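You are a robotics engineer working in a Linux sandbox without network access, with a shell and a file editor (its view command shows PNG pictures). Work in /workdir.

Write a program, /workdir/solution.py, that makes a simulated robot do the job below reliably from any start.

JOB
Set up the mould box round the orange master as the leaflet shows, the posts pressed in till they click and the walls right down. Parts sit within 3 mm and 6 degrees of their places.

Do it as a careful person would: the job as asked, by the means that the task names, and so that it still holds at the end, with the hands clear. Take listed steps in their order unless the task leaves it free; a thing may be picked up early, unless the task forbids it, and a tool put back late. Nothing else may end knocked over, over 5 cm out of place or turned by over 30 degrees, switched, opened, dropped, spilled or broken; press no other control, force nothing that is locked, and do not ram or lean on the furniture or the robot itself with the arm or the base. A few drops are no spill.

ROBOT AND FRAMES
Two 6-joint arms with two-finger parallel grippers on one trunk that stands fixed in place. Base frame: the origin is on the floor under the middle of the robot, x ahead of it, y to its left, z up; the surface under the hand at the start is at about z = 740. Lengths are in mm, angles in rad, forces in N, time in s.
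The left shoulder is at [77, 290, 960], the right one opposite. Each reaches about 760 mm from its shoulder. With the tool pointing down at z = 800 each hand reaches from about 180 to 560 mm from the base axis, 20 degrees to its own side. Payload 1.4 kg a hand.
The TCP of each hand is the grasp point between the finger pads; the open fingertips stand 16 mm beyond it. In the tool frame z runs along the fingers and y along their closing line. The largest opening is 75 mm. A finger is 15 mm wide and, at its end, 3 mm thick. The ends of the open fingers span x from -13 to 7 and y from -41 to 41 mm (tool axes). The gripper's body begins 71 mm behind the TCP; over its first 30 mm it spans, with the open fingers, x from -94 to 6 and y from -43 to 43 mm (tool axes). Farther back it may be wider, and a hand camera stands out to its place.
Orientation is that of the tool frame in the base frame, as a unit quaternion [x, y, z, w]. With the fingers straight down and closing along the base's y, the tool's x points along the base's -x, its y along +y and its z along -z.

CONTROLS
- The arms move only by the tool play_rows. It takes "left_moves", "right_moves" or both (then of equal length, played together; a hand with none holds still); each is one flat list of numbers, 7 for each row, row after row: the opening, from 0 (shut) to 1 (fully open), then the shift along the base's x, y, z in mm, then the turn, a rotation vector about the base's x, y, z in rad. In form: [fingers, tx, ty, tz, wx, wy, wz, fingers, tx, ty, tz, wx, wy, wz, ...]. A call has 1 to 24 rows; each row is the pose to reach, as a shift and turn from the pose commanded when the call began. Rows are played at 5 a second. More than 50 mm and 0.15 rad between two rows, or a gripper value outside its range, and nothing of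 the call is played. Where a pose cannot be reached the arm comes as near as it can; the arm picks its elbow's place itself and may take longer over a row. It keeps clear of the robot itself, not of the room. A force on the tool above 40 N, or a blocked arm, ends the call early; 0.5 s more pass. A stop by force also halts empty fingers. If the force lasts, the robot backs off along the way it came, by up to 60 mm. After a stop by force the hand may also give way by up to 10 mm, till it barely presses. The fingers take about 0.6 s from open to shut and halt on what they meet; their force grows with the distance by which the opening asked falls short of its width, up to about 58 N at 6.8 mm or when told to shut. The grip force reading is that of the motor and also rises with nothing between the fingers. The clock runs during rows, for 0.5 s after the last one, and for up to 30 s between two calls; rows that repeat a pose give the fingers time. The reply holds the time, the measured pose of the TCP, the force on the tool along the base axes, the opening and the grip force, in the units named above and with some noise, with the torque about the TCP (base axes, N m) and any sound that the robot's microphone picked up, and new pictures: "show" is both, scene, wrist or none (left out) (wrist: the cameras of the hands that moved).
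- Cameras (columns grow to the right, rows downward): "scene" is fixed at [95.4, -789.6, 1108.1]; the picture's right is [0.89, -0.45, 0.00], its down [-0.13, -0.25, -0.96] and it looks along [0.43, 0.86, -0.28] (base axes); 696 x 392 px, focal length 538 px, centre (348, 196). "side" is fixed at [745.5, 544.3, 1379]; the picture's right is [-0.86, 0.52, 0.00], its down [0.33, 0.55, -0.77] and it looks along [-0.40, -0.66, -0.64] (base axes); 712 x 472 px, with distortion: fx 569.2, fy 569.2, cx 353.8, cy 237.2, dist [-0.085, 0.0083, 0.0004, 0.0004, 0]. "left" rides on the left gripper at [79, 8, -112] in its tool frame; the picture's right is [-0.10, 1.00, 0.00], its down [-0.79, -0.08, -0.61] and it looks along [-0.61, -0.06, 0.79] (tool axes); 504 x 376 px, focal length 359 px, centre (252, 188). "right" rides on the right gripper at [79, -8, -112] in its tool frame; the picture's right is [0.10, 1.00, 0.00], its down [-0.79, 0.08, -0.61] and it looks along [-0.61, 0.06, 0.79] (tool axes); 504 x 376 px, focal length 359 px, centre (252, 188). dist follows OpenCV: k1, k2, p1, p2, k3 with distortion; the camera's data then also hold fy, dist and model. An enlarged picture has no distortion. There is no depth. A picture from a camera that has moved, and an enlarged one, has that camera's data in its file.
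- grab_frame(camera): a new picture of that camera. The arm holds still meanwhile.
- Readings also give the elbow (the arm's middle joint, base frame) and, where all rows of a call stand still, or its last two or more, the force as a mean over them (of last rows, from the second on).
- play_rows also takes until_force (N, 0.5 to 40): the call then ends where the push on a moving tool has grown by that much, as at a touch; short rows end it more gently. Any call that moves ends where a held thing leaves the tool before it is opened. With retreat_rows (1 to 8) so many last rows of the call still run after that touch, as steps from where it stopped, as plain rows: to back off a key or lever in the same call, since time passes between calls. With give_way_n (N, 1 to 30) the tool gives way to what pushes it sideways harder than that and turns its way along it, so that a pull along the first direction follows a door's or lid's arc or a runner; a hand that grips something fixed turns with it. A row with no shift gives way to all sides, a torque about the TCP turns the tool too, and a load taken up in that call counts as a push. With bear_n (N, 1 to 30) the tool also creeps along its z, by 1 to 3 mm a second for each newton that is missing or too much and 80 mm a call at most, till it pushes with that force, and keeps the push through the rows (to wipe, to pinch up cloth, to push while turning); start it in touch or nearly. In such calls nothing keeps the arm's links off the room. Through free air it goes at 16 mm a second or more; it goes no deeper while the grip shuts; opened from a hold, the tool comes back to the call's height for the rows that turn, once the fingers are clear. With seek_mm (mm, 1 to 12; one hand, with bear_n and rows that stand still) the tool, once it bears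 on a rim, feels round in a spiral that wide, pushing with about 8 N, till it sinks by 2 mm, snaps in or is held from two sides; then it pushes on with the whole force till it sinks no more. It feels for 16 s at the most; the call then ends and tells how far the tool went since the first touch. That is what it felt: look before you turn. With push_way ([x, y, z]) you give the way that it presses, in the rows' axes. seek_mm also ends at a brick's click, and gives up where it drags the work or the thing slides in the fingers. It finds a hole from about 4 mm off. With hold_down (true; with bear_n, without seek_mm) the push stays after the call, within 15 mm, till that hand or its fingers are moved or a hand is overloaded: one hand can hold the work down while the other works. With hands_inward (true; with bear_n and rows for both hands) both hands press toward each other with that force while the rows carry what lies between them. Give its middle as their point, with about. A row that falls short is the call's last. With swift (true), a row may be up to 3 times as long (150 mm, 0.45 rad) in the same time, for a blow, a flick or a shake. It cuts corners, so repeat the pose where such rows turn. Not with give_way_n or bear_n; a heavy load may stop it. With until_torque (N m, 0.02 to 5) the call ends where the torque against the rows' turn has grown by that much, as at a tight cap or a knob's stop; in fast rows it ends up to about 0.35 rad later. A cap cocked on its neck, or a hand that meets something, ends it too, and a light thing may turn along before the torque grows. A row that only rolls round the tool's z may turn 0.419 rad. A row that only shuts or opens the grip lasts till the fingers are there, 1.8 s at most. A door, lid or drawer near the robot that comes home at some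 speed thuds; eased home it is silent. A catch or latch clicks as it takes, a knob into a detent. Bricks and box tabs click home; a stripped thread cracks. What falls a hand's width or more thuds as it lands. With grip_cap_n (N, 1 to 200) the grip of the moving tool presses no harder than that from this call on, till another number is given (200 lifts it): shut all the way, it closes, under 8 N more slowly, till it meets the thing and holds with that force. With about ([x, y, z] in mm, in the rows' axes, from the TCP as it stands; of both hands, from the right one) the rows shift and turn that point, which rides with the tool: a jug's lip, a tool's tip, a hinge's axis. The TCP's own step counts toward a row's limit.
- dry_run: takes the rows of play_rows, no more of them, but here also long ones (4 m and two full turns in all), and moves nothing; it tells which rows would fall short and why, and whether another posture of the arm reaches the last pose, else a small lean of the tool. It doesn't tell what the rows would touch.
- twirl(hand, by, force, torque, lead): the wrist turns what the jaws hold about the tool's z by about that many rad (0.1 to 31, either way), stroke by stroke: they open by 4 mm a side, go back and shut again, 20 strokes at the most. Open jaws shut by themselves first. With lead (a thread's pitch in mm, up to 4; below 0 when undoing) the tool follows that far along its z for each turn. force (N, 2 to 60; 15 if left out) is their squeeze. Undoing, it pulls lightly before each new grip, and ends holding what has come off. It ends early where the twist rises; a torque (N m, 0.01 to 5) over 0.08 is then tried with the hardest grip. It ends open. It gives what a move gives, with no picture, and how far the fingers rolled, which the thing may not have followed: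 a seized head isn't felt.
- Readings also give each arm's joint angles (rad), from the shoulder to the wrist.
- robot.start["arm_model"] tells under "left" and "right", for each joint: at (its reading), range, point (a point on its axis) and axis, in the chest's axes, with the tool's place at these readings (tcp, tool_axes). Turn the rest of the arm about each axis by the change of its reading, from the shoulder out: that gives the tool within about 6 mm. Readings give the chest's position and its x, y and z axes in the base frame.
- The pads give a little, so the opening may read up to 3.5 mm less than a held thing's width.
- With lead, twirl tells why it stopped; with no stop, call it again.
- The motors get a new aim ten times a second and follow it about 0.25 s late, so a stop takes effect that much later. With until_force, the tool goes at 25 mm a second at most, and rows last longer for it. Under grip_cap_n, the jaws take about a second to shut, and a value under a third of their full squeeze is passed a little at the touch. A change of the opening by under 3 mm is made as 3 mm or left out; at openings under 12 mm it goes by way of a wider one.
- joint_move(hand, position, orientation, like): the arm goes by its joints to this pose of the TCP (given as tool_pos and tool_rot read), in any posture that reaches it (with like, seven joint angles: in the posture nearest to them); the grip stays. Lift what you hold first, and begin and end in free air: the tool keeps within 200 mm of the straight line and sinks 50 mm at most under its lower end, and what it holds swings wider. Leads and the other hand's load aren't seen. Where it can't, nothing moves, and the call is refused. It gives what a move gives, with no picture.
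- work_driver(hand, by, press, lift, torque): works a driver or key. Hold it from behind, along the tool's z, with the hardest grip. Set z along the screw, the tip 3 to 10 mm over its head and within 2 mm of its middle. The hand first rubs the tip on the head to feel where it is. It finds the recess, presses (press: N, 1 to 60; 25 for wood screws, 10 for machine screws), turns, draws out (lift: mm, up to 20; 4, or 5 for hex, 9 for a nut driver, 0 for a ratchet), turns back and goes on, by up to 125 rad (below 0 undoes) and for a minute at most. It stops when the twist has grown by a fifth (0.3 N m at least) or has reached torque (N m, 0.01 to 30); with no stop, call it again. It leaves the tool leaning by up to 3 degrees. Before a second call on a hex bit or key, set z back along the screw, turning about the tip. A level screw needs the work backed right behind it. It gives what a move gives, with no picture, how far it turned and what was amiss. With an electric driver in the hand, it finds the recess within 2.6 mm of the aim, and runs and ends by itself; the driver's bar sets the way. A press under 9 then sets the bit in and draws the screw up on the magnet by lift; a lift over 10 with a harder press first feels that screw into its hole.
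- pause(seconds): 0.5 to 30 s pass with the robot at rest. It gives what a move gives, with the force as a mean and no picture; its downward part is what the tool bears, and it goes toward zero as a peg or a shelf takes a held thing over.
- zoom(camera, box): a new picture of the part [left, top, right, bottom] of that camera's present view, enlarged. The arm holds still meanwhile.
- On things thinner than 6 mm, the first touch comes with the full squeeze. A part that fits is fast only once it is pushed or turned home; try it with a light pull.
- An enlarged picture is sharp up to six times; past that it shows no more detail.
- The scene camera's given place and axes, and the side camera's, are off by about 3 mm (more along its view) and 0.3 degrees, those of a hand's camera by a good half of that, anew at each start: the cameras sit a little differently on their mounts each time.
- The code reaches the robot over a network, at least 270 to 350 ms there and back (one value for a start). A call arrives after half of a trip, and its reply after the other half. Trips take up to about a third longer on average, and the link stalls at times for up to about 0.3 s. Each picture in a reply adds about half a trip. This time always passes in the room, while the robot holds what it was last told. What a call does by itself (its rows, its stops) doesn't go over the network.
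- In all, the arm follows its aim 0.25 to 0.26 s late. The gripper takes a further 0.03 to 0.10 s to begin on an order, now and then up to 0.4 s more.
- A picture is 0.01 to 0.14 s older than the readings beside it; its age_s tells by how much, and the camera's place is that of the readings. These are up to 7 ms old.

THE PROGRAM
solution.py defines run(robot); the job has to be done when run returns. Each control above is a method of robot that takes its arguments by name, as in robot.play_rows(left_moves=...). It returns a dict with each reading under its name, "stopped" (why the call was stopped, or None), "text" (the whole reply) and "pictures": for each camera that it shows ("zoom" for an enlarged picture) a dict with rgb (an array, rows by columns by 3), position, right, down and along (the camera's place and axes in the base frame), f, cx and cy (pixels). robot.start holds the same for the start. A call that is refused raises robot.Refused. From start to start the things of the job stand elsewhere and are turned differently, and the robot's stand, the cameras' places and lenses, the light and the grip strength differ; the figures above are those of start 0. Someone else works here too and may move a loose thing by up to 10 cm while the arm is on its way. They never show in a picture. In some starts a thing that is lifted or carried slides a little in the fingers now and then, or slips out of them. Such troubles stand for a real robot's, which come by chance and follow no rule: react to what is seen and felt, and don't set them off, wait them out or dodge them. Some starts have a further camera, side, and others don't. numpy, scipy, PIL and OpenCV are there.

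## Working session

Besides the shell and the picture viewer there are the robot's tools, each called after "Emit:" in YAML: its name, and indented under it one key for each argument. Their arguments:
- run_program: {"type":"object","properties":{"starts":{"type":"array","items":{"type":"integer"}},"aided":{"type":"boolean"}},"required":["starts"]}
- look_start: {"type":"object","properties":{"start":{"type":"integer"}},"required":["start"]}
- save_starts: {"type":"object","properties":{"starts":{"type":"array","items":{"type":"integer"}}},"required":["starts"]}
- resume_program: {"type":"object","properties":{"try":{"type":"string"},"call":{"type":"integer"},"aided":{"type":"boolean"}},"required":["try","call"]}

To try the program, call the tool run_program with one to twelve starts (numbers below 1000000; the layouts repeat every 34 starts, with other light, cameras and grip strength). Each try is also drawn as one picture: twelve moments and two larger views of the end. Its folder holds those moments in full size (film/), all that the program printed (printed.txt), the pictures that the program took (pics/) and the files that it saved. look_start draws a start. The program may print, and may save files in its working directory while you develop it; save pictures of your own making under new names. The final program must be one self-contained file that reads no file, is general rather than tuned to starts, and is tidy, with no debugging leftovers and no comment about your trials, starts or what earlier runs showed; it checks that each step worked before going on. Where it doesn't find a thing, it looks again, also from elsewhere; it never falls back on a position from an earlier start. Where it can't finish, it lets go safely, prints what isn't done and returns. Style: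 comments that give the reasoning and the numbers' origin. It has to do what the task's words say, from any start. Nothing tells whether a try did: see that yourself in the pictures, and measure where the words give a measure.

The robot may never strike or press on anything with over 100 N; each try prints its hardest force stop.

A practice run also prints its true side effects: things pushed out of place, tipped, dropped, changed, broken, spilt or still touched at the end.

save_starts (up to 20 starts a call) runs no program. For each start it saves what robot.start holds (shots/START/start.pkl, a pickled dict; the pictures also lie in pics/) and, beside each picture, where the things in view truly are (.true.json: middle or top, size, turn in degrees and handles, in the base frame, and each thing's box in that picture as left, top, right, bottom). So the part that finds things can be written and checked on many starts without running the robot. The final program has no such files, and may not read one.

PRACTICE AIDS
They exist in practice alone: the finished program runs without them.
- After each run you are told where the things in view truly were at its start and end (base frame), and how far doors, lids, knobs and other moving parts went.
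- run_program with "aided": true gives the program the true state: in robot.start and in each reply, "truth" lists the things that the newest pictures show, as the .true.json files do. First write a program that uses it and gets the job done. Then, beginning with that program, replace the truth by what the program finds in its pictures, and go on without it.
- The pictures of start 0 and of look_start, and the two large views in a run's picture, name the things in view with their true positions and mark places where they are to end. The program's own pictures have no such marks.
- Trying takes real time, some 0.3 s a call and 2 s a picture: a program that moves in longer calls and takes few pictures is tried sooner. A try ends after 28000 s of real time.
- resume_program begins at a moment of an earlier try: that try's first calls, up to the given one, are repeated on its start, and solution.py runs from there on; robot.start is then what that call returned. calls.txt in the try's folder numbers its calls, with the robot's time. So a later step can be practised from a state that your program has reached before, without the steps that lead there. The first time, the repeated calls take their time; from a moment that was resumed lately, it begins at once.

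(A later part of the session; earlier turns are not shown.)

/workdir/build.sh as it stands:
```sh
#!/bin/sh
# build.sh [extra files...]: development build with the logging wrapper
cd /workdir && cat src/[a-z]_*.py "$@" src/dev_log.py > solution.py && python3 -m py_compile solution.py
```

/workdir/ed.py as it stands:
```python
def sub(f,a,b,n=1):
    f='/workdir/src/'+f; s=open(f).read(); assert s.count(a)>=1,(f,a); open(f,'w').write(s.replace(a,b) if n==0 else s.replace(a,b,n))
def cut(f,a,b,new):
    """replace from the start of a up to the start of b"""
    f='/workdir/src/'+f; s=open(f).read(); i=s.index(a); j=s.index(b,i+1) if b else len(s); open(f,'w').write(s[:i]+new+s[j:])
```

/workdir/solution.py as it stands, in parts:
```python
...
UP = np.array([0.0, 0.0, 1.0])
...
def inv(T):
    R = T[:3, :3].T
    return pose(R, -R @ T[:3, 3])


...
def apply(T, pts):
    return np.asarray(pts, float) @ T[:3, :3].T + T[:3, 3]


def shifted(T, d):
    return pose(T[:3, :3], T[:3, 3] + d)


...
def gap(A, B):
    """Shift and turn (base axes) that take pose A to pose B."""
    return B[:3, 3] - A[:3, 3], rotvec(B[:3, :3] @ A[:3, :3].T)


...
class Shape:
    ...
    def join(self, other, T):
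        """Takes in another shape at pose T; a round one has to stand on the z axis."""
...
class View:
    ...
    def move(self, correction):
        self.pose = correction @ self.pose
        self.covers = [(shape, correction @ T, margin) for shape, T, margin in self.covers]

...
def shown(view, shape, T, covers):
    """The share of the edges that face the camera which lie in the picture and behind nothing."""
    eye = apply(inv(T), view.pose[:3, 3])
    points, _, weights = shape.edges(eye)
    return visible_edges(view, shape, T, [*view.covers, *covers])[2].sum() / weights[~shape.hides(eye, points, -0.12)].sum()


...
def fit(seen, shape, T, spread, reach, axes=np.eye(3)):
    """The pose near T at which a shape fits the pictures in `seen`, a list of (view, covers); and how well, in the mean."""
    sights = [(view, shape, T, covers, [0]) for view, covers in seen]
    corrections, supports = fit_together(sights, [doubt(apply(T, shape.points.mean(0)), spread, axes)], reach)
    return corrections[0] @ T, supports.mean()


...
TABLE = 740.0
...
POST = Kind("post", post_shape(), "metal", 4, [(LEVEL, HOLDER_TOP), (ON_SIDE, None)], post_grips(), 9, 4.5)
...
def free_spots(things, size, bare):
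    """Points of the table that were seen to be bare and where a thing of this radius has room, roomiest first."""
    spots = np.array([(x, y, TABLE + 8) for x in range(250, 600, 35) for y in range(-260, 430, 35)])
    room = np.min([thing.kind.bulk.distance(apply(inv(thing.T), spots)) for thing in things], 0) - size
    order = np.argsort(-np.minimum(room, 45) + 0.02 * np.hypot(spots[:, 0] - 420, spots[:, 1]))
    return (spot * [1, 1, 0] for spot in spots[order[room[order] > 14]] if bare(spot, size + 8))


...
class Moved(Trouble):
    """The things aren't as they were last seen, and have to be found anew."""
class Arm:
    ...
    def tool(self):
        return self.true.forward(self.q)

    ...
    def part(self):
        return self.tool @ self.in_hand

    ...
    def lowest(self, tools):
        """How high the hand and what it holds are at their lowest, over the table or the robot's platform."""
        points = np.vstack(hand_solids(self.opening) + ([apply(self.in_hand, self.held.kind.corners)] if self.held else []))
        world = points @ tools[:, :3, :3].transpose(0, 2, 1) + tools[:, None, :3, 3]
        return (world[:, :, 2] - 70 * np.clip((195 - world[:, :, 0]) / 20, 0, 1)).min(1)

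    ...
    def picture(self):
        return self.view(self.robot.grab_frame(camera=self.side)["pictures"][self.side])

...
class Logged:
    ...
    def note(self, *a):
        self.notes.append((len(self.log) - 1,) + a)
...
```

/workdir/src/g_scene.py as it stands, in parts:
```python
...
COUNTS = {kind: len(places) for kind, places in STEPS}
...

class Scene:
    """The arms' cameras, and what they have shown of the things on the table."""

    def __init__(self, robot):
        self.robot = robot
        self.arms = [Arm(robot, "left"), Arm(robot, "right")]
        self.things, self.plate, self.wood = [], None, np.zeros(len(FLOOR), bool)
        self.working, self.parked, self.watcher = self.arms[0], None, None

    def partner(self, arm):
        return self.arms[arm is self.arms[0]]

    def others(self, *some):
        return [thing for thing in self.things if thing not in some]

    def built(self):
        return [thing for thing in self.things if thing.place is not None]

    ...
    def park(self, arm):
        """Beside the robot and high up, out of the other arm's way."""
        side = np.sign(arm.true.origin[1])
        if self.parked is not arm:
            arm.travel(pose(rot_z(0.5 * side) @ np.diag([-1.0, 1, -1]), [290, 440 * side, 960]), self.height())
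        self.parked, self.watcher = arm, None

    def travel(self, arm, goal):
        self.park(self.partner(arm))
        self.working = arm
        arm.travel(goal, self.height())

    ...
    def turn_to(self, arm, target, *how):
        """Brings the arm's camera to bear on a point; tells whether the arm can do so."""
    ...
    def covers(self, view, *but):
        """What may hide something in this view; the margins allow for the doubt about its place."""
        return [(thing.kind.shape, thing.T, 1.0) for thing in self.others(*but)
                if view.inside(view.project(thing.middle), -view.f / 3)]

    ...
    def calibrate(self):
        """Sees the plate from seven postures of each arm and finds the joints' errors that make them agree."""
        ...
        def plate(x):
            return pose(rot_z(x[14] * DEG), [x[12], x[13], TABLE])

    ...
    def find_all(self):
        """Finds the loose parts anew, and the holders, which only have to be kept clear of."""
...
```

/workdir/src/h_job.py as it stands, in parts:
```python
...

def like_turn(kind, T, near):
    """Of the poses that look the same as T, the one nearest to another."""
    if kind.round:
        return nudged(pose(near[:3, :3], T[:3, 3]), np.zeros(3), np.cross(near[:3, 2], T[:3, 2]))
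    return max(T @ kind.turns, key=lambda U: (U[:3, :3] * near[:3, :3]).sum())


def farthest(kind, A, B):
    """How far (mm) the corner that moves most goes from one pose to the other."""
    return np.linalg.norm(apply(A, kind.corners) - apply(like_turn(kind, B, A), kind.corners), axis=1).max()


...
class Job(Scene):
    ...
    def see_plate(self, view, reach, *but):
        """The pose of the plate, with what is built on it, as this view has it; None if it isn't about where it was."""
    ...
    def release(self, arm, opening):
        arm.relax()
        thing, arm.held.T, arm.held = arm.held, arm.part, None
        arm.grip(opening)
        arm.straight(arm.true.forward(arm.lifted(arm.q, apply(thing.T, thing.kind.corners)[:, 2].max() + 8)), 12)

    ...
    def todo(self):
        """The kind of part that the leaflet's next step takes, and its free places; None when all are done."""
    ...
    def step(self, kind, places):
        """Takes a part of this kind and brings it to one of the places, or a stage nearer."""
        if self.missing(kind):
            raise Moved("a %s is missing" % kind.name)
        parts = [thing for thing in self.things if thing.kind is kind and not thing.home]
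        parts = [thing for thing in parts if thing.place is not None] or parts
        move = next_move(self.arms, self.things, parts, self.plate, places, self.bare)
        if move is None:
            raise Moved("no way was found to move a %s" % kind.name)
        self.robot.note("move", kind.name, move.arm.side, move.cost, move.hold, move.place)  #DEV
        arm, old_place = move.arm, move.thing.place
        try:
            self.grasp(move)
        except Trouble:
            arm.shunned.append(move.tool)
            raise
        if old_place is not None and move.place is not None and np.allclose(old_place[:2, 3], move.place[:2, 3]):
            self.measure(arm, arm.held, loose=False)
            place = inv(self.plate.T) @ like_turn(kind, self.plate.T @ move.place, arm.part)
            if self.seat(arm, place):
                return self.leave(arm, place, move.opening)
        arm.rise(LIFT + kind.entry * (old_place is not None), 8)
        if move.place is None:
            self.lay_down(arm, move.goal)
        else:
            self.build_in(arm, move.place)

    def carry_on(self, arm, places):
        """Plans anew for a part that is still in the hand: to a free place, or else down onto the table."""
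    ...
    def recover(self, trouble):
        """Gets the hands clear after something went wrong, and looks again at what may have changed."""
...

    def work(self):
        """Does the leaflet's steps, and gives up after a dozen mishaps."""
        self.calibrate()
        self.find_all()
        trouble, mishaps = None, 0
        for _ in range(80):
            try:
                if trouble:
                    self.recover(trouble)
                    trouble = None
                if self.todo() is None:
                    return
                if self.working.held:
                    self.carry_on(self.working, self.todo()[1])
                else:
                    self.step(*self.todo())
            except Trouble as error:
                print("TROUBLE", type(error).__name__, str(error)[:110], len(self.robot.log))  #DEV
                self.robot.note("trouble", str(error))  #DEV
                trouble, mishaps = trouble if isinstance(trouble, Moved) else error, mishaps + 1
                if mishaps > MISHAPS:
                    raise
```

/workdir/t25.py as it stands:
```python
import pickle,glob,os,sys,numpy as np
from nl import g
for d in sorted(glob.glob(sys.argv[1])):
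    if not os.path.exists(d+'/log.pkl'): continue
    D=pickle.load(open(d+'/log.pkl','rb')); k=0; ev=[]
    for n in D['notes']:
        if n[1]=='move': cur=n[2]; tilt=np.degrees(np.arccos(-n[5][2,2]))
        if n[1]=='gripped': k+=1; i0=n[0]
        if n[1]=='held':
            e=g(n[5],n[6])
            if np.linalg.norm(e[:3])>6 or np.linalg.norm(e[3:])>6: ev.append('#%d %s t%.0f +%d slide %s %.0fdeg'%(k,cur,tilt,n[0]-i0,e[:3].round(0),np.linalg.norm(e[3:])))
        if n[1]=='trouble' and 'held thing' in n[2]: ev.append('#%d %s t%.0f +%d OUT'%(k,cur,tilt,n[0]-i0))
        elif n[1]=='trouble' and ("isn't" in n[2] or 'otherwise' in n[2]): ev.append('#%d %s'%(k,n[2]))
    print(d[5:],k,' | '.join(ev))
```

```bash
cd /workdir && export OMP_NUM_THREADS=1 OPENBLAS_NUM_THREADS=1 && python3 t25.py 'runs/01[3-6]*' | cut -c1-260; cat st.py; cat t24.py; cat t21.py | head -50
```

```text
013_start40 11 #8 white wall t36 +24 slide [ 9.  0. -8.] 5deg | #9 blue wall t36 +29 slide [10.  0. -8.] 6deg | #11 bridge t30 +2 slide [ 2. -1. -6.] 1deg
013_start59 4 
013_start60 8 
013_start65 6 #6 master t36 +9 slide [ 9.  1. -0.] 12deg
014_start69 16 #16 funnel t36 +9 slide [-2. -1.  7.] 4deg
014_start70 13 #7 the master isn't under the hand | #7 the master isn't where it was | #12 blue wall t37 +15 slide [ 9. -0. -8.] 15deg | #13 bridge t42 +9 slide [-5. -0. -6.] 15deg | #13 bridge t42 +17 slide [-0. -0. -8.] 24deg | #13 bridge t42 +25 slide [ 0. 
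014_start71 12 #12 blue wall t24 +10 slide [ 14.  -1. -18.] 24deg
014_start72 10 #6 the master isn't under the hand | #6 the master isn't where it was | #9 white wall t36 +3 slide [ 8.  0. -1.] 7deg | #9 white wall t36 +6 slide [5. 0. 6.] 7deg | #10 blue wall t24 +6 slide [11.  0.  9.] 30deg
014_start75 14 #5 the post isn't where it was | #5 the post lies otherwise than it did | #5 the post lies otherwise than it did
014_start76 2 #2 post t48 +6 slide [12. -1. 12.] 17deg | #2 the post isn't under the hand | #2 the post isn't under the hand | #2 the post isn't under the hand | #2 the post isn't under the hand
014_start78 6 #5 post t90 +3 OUT | #6 the post isn't under the hand | #6 the post isn't under the hand | #6 the post isn't under the hand
014_start79 12 #3 the post lies otherwise than it did | #5 the post lies otherwise than it did | #12 the blue wall isn't under the hand | #12 the blue wall isn't under the hand
015_start69 16 #13 blue wall t12 +17 slide [-7. -0.  6.] 3deg
015_start70 13 #11 blue wall t38 +19 slide [-4.  0.  6.] 8deg
015_start75 15 
015_start76 14 #2 post t42 +1 OUT | #4 post t0 +5 slide [-1. -1. 20.] 3deg | #7 post t90 +3 OUT | #13 blue wall t12 +21 slide [-12.  -0.  10.] 5deg | #14 blue wall t26 +19 slide [ 3.  0. -7.] 24deg | #14 blue wall t26 +24 slide [12.  0. -7.] 3deg
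016_start80 11 
016_start81 8 #8 the plate isn't where it was | #8 the base plate isn't seen
016_start82 17 #16 funnel t10 +2 OUT
016_start83 16 #6 post t90 +1 OUT
016_start84 17 
016_start85 16 #14 bridge t50 +4 slide [-9. -0. 24.] 8deg | #14 the bridge lies otherwise than it did
016_start86 13 
016_start87 14 
016_start88 17 #3 post t64 +2 OUT | #5 post t54 +2 OUT | #13 white wall t24 +5 slide [-2.  1.  6.] 0deg
016_start89 14 #13 bridge t42 +6 slide [ 5.  0. -4.] 2deg
016_start90 13 
016_start91 15 
# st.py runs... : per-move summary
import sys,pickle,glob,numpy as np
from nl import jerr,d6
np.set_printoptions(precision=1,suppress=True,linewidth=220)
for d in sys.argv[1:]:
    D=pickle.load(open(d+'/log.pkl','rb')); print(d)
    cur=None;rows=[]
    for n in D['notes']:
        i,k=n[:2]; a=n[2:]
        if k=='move': cur=dict(i=i,name=a[0],side=a[1][0],cost=a[2],tilt=np.degrees(np.arccos(-a[3][2,2])),place=a[4] is not None,tries=0,err=[],sup=[],hov=0,end='',w=set()); rows.append(cur)
        if cur is None: continue
        if k=='joint':
            e=jerr(D,i,a[0],a[4],a[5]); cur['last']=e[1] if e else None; cur['ls']=a[1]; cur['w'].add(len(a[6]))
        if k=='hover': cur['hov']+=1
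        if k=='sunk0': cur['tries']+=1; cur['err'].append(cur.get('last')); cur['sup'].append(cur['ls'])
        if k=='placed': cur['end']='ok %.2f %s'%(a[1],d6(a[2])[:3])
        if k=='trouble': cur['end']+=' TROUBLE '+a[0][:60]
    for r in rows:
        print(' %4d %-10s %s c%4.1f t%2.0f %s tries %d hov %d cams %s'%(r['i'],r['name'],r['side'],r['cost'],r['tilt'],'P' if r['place'] else 'T',r['tries'],r['hov'],sorted(r['w'])),*r['err'][:3],np.array2string(r['sup'][0],precision=2) if r['sup'] else '',r['end'])
from t21 import *
KINDS.update({k.name:k for k in (POST_HOLDER,WALL_HOLDER,FUNNEL_HOLDER)})
for d in sys.argv[1:]:
    D=load_run(d); A=arms_of(d,D); arms=list(A.values())
    for n in [n for n in D['notes'] if n[1]=='things'][:4]:
        things=[Thing(KINDS[k],T) for k,T in n[2]]
        b=[t for t in things if t.kind is BRIDGE][0]; plate=things[0]; others=[t for t in things if t is not b]
        print(d,n[0],b.T[:3,3],'yaw %.0f'%np.degrees(np.arctan2(b.T[1,0],b.T[0,0])),[(t.kind.name[:8],t.T[:2,3].round(0)) for t in things if 'holder' in t.kind.name])
        for a in arms:
            tools=(b.T@BRIDGE.turns[:,None]@BRIDGE.holds[None]).reshape(-1,4,4); q,m=a.solve(tools); r=tools.copy(); r[:,2,3]+=LIFT; m=np.minimum(m,a.solve(r)[1])
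            ok=np.flatnonzero(m>-0.0)
            if not len(ok): continue
            room=[clearance(tools[i:i+1],min(75,BRIDGE.widths[i%len(BRIDGE.holds)]+8),others)[0] for i in ok]
            o=np.argsort(-np.minimum(np.array(room)/30,m[ok]))[:4]
            c=pick_costs(a,BRIDGE,[b.T],others)[0][0]
            print('  ',a.side,'picks',np.isfinite(c).sum(),[('w%d m%.2f room%.1f yaw%.2f'%(BRIDGE.widths[ok[i]%len(BRIDGE.holds)],m[ok[i]],room[i],q[ok[i],4]-np.pi/2),np.round(BRIDGE.holds[ok[i]%len(BRIDGE.holds)][:3,2],2)) for i in o])
        m=next_move(arms,things,[b],plate,STEPS[4][1],lambda s,r:True); print('   move',m and (m.cost,m.place is not None))
# holder detection statistics
from ov import *
import sys
def arms_of(d,D):
    A=mounts(D)
    import re
    txt=open(d+'/printed.txt').read(); m=re.findall(r'array\(\[([^\]]*)\]\)',txt)
    for s,o in zip(('left','right'),m): A[s].true.set_offsets(np.array([float(v) for v in o.split(',')])*DEG)
    return A
def survey_views(d):
    D=load_run(d); A=arms_of(d,D)
    i1=[n[0] for n in D['notes'] if n[1]=='things'][0]; i0=max(n[0] for n in D['notes'] if n[1]=='spot' and n[0]<i1)
    out=[]
    for i in range(i0+1,i1+1):
        name,kw,r=D['log'][i]
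        if name=='grab_frame':
            a=A[kw['camera']]; a.width=75; v=a.view(r['pictures'][kw['camera']])
            c=v.on_level(np.array([252,188-0.24*v.f]),TABLE)[0]
            if np.linalg.norm(v.pose[:3,3]-c)>315: out.append((i,v,c))
    return D,out
if __name__=='__main__':
  for d in sys.argv[1:]:
    try: D,V=survey_views(d)
    except Exception as e: print(d,e); continue
    tr=all_truth(D); est=[n for n in D['notes'] if n[1]=='things'][0][2]
    for kind in (POST_HOLDER,FUNNEL_HOLDER):
        t=[np.array(x['centre'][:2]) for x in tr if x['name']==kind.name]
        e=[T[:2,3] for k,T in est if k==kind.name]
        C=[]
        for i,v,c in V:
            for sc,T in search(v,kind,c[:2],300,4.0,3):
                U,s=fit([(v,[])],kind.shape,T,(5,5,1,.7,.7,5),5)
                C.append((sc,s,min([np.linalg.norm(U[:2,3]-x) for x in t],default=-1),U[:2,3]))
        good=[c for c in C if 0<=c[2]<10]; bad=sorted([c for c in C if not 0<=c[2]<10],key=lambda c:-c[0]*c[1])[:3]
        print(d[5:],kind.name[:4],'err %.0f'%(np.linalg.norm(t[0]-e[0]) if t and e else -1),'| true',' '.join('%.2f/%.2f'%c[:2] for c in good),'| false',' '.join('%.2f/%.2f'%c[:2] for c in bad),flush=True)
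```

```bash
cd /workdir && export OMP_NUM_THREADS=1 OPENBLAS_NUM_THREADS=1 && cat > /tmp/e1.py <<'EOF'
import sys; sys.path.insert(0,'/workdir')
from ed import *
sub('g_scene.py','''class Scene:
''','''def rested(kind, T):
    """The pose at the height of the table or of a holder's seat; pictures put things up to 4 mm too low."""
    gaps = [apply(rest, kind.corners)[:, 2].min() - apply(T, kind.corners)[:, 2].min() for rest in kind.rests]
    nearest = min(gaps + [TABLE - apply(T, kind.corners)[:, 2].min()], key=lambda up: abs(up - 2))
    return shifted(T, nearest * UP) if abs(nearest) < 6 else T


class Scene:
''')
sub('h_job.py','''        parts = [thing for thing in self.things if thing.kind is kind and not thing.home]
''','''        for thing in self.others(*self.built()):
            thing.T = rested(thing.kind, thing.T)
        parts = [thing for thing in self.things if thing.kind is kind and not thing.home]
''')
cut('h_job.py','''    def work(self):''',None,'''    def check(self):
        """Looks at the finished box from four sides, and takes a part that is out of place back onto the list."""
        views = []
        for arm, turn in product((self.working, self.partner(self.working)), (30, -30)):
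            if self.turn_to(arm, self.plate.middle + 30 * UP, 260, turn, 35):
                view = arm.picture()
                T = self.see_plate(view, 8)
                if T is not None:
                    view.move(self.plate.T @ inv(T))
                    views.append(view)
        if not views:
            raise Moved("the box isn't where it was")
        for thing in self.built():
            seen = [(view, self.covers(view, thing)) for view in views]
            seen = [(view, covers) for view, covers in seen if shown(view, thing.kind.shape, thing.T, covers) > 0.2]
            if seen:
                T, support = fit(seen, thing.kind.shape, thing.T, (1.5, 1.5, 3, 1, 1, 1), 4)
                self.robot.note("check", thing.kind.name, len(seen), support, gap(thing.T, T))  #DEV
                if support < 0.25:
                    self.things.remove(thing)
                elif farthest(thing.kind, thing.T, T) > 3 and thing.kind is not POST:
                    thing.home, thing.place = False, inv(self.plate.T) @ T

    def work(self):
        """Does the leaflet's steps; after a mishap it looks again and plans anew."""
        self.calibrate()
        self.find_all()
        trouble, mishaps = None, 0
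        for _ in range(MOVES):
            try:
                if trouble:
                    self.recover(trouble)
                    trouble = None
                if self.todo() is None:
                    self.check()
                if self.todo() is None:
                    return
                if self.working.held:
                    self.carry_on(self.working, self.todo()[1])
                else:
                    self.step(*self.todo())
            except Trouble as error:
                print("TROUBLE", type(error).__name__, str(error)[:110], len(self.robot.log))  #DEV
                self.robot.note("trouble", str(error))  #DEV
                trouble, mishaps = trouble if isinstance(trouble, Moved) else error, mishaps + 1
                if mishaps > MISHAPS:
                    raise

    def put_away(self, arm):
        """Sets what the hand holds down on a bare spot of the table, turned as it is."""
        for spot in free_spots(self.others(arm.held), 50, self.bare):
            goal = shifted(arm.tool, [*(spot - arm.part[:3, 3])[:2], TABLE + 3 - arm.lowest(arm.tool[None])[0]])
            if arm.solve(goal)[1][0] > 0.03:
                self.travel(arm, goal)
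                break
        self.release(arm, 75.0)

    def withdraw(self):
        """Takes both hands clear of everything, empty."""
        with suppress(Trouble):
            self.recover(None)
        for arm in self.arms:
            with suppress(Trouble):
                if arm.held:
                    self.put_away(arm)
        for arm in (self.working, self.partner(self.working)):
            with suppress(Trouble):
                self.park(arm)


def run(robot):
    job = Job(robot)
    try:
        job.work()
    except (Trouble, robot.Refused) as trouble:
        print("Stopped: %s." % trouble)
    job.withdraw()
    done = [thing.kind for thing in job.built() if thing.home]
    left = ["%d x %s" % (count - done.count(kind), kind.name) for kind, count in COUNTS.items() if done.count(kind) < count]
    print("Not built in: %s." % ", ".join(left) if left else "The mould box is set up.")
''')
sub('h_job.py','''def like_turn(kind, T, near):''','''MOVES, MISHAPS = 80, 12     # the job takes 11 to 17 moves when nothing goes wrong


def like_turn(kind, T, near):''')
EOF
python3 /tmp/e1.py && cat > exp9.py <<'EOF'
WALL_LIMIT = 2200
MISHAPS = 6
EOF
./build.sh exp9.py && python3 -c "import solution" && python3 -m pyflakes solution.py 2>/dev/null | head
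```

```text
(no output)
```

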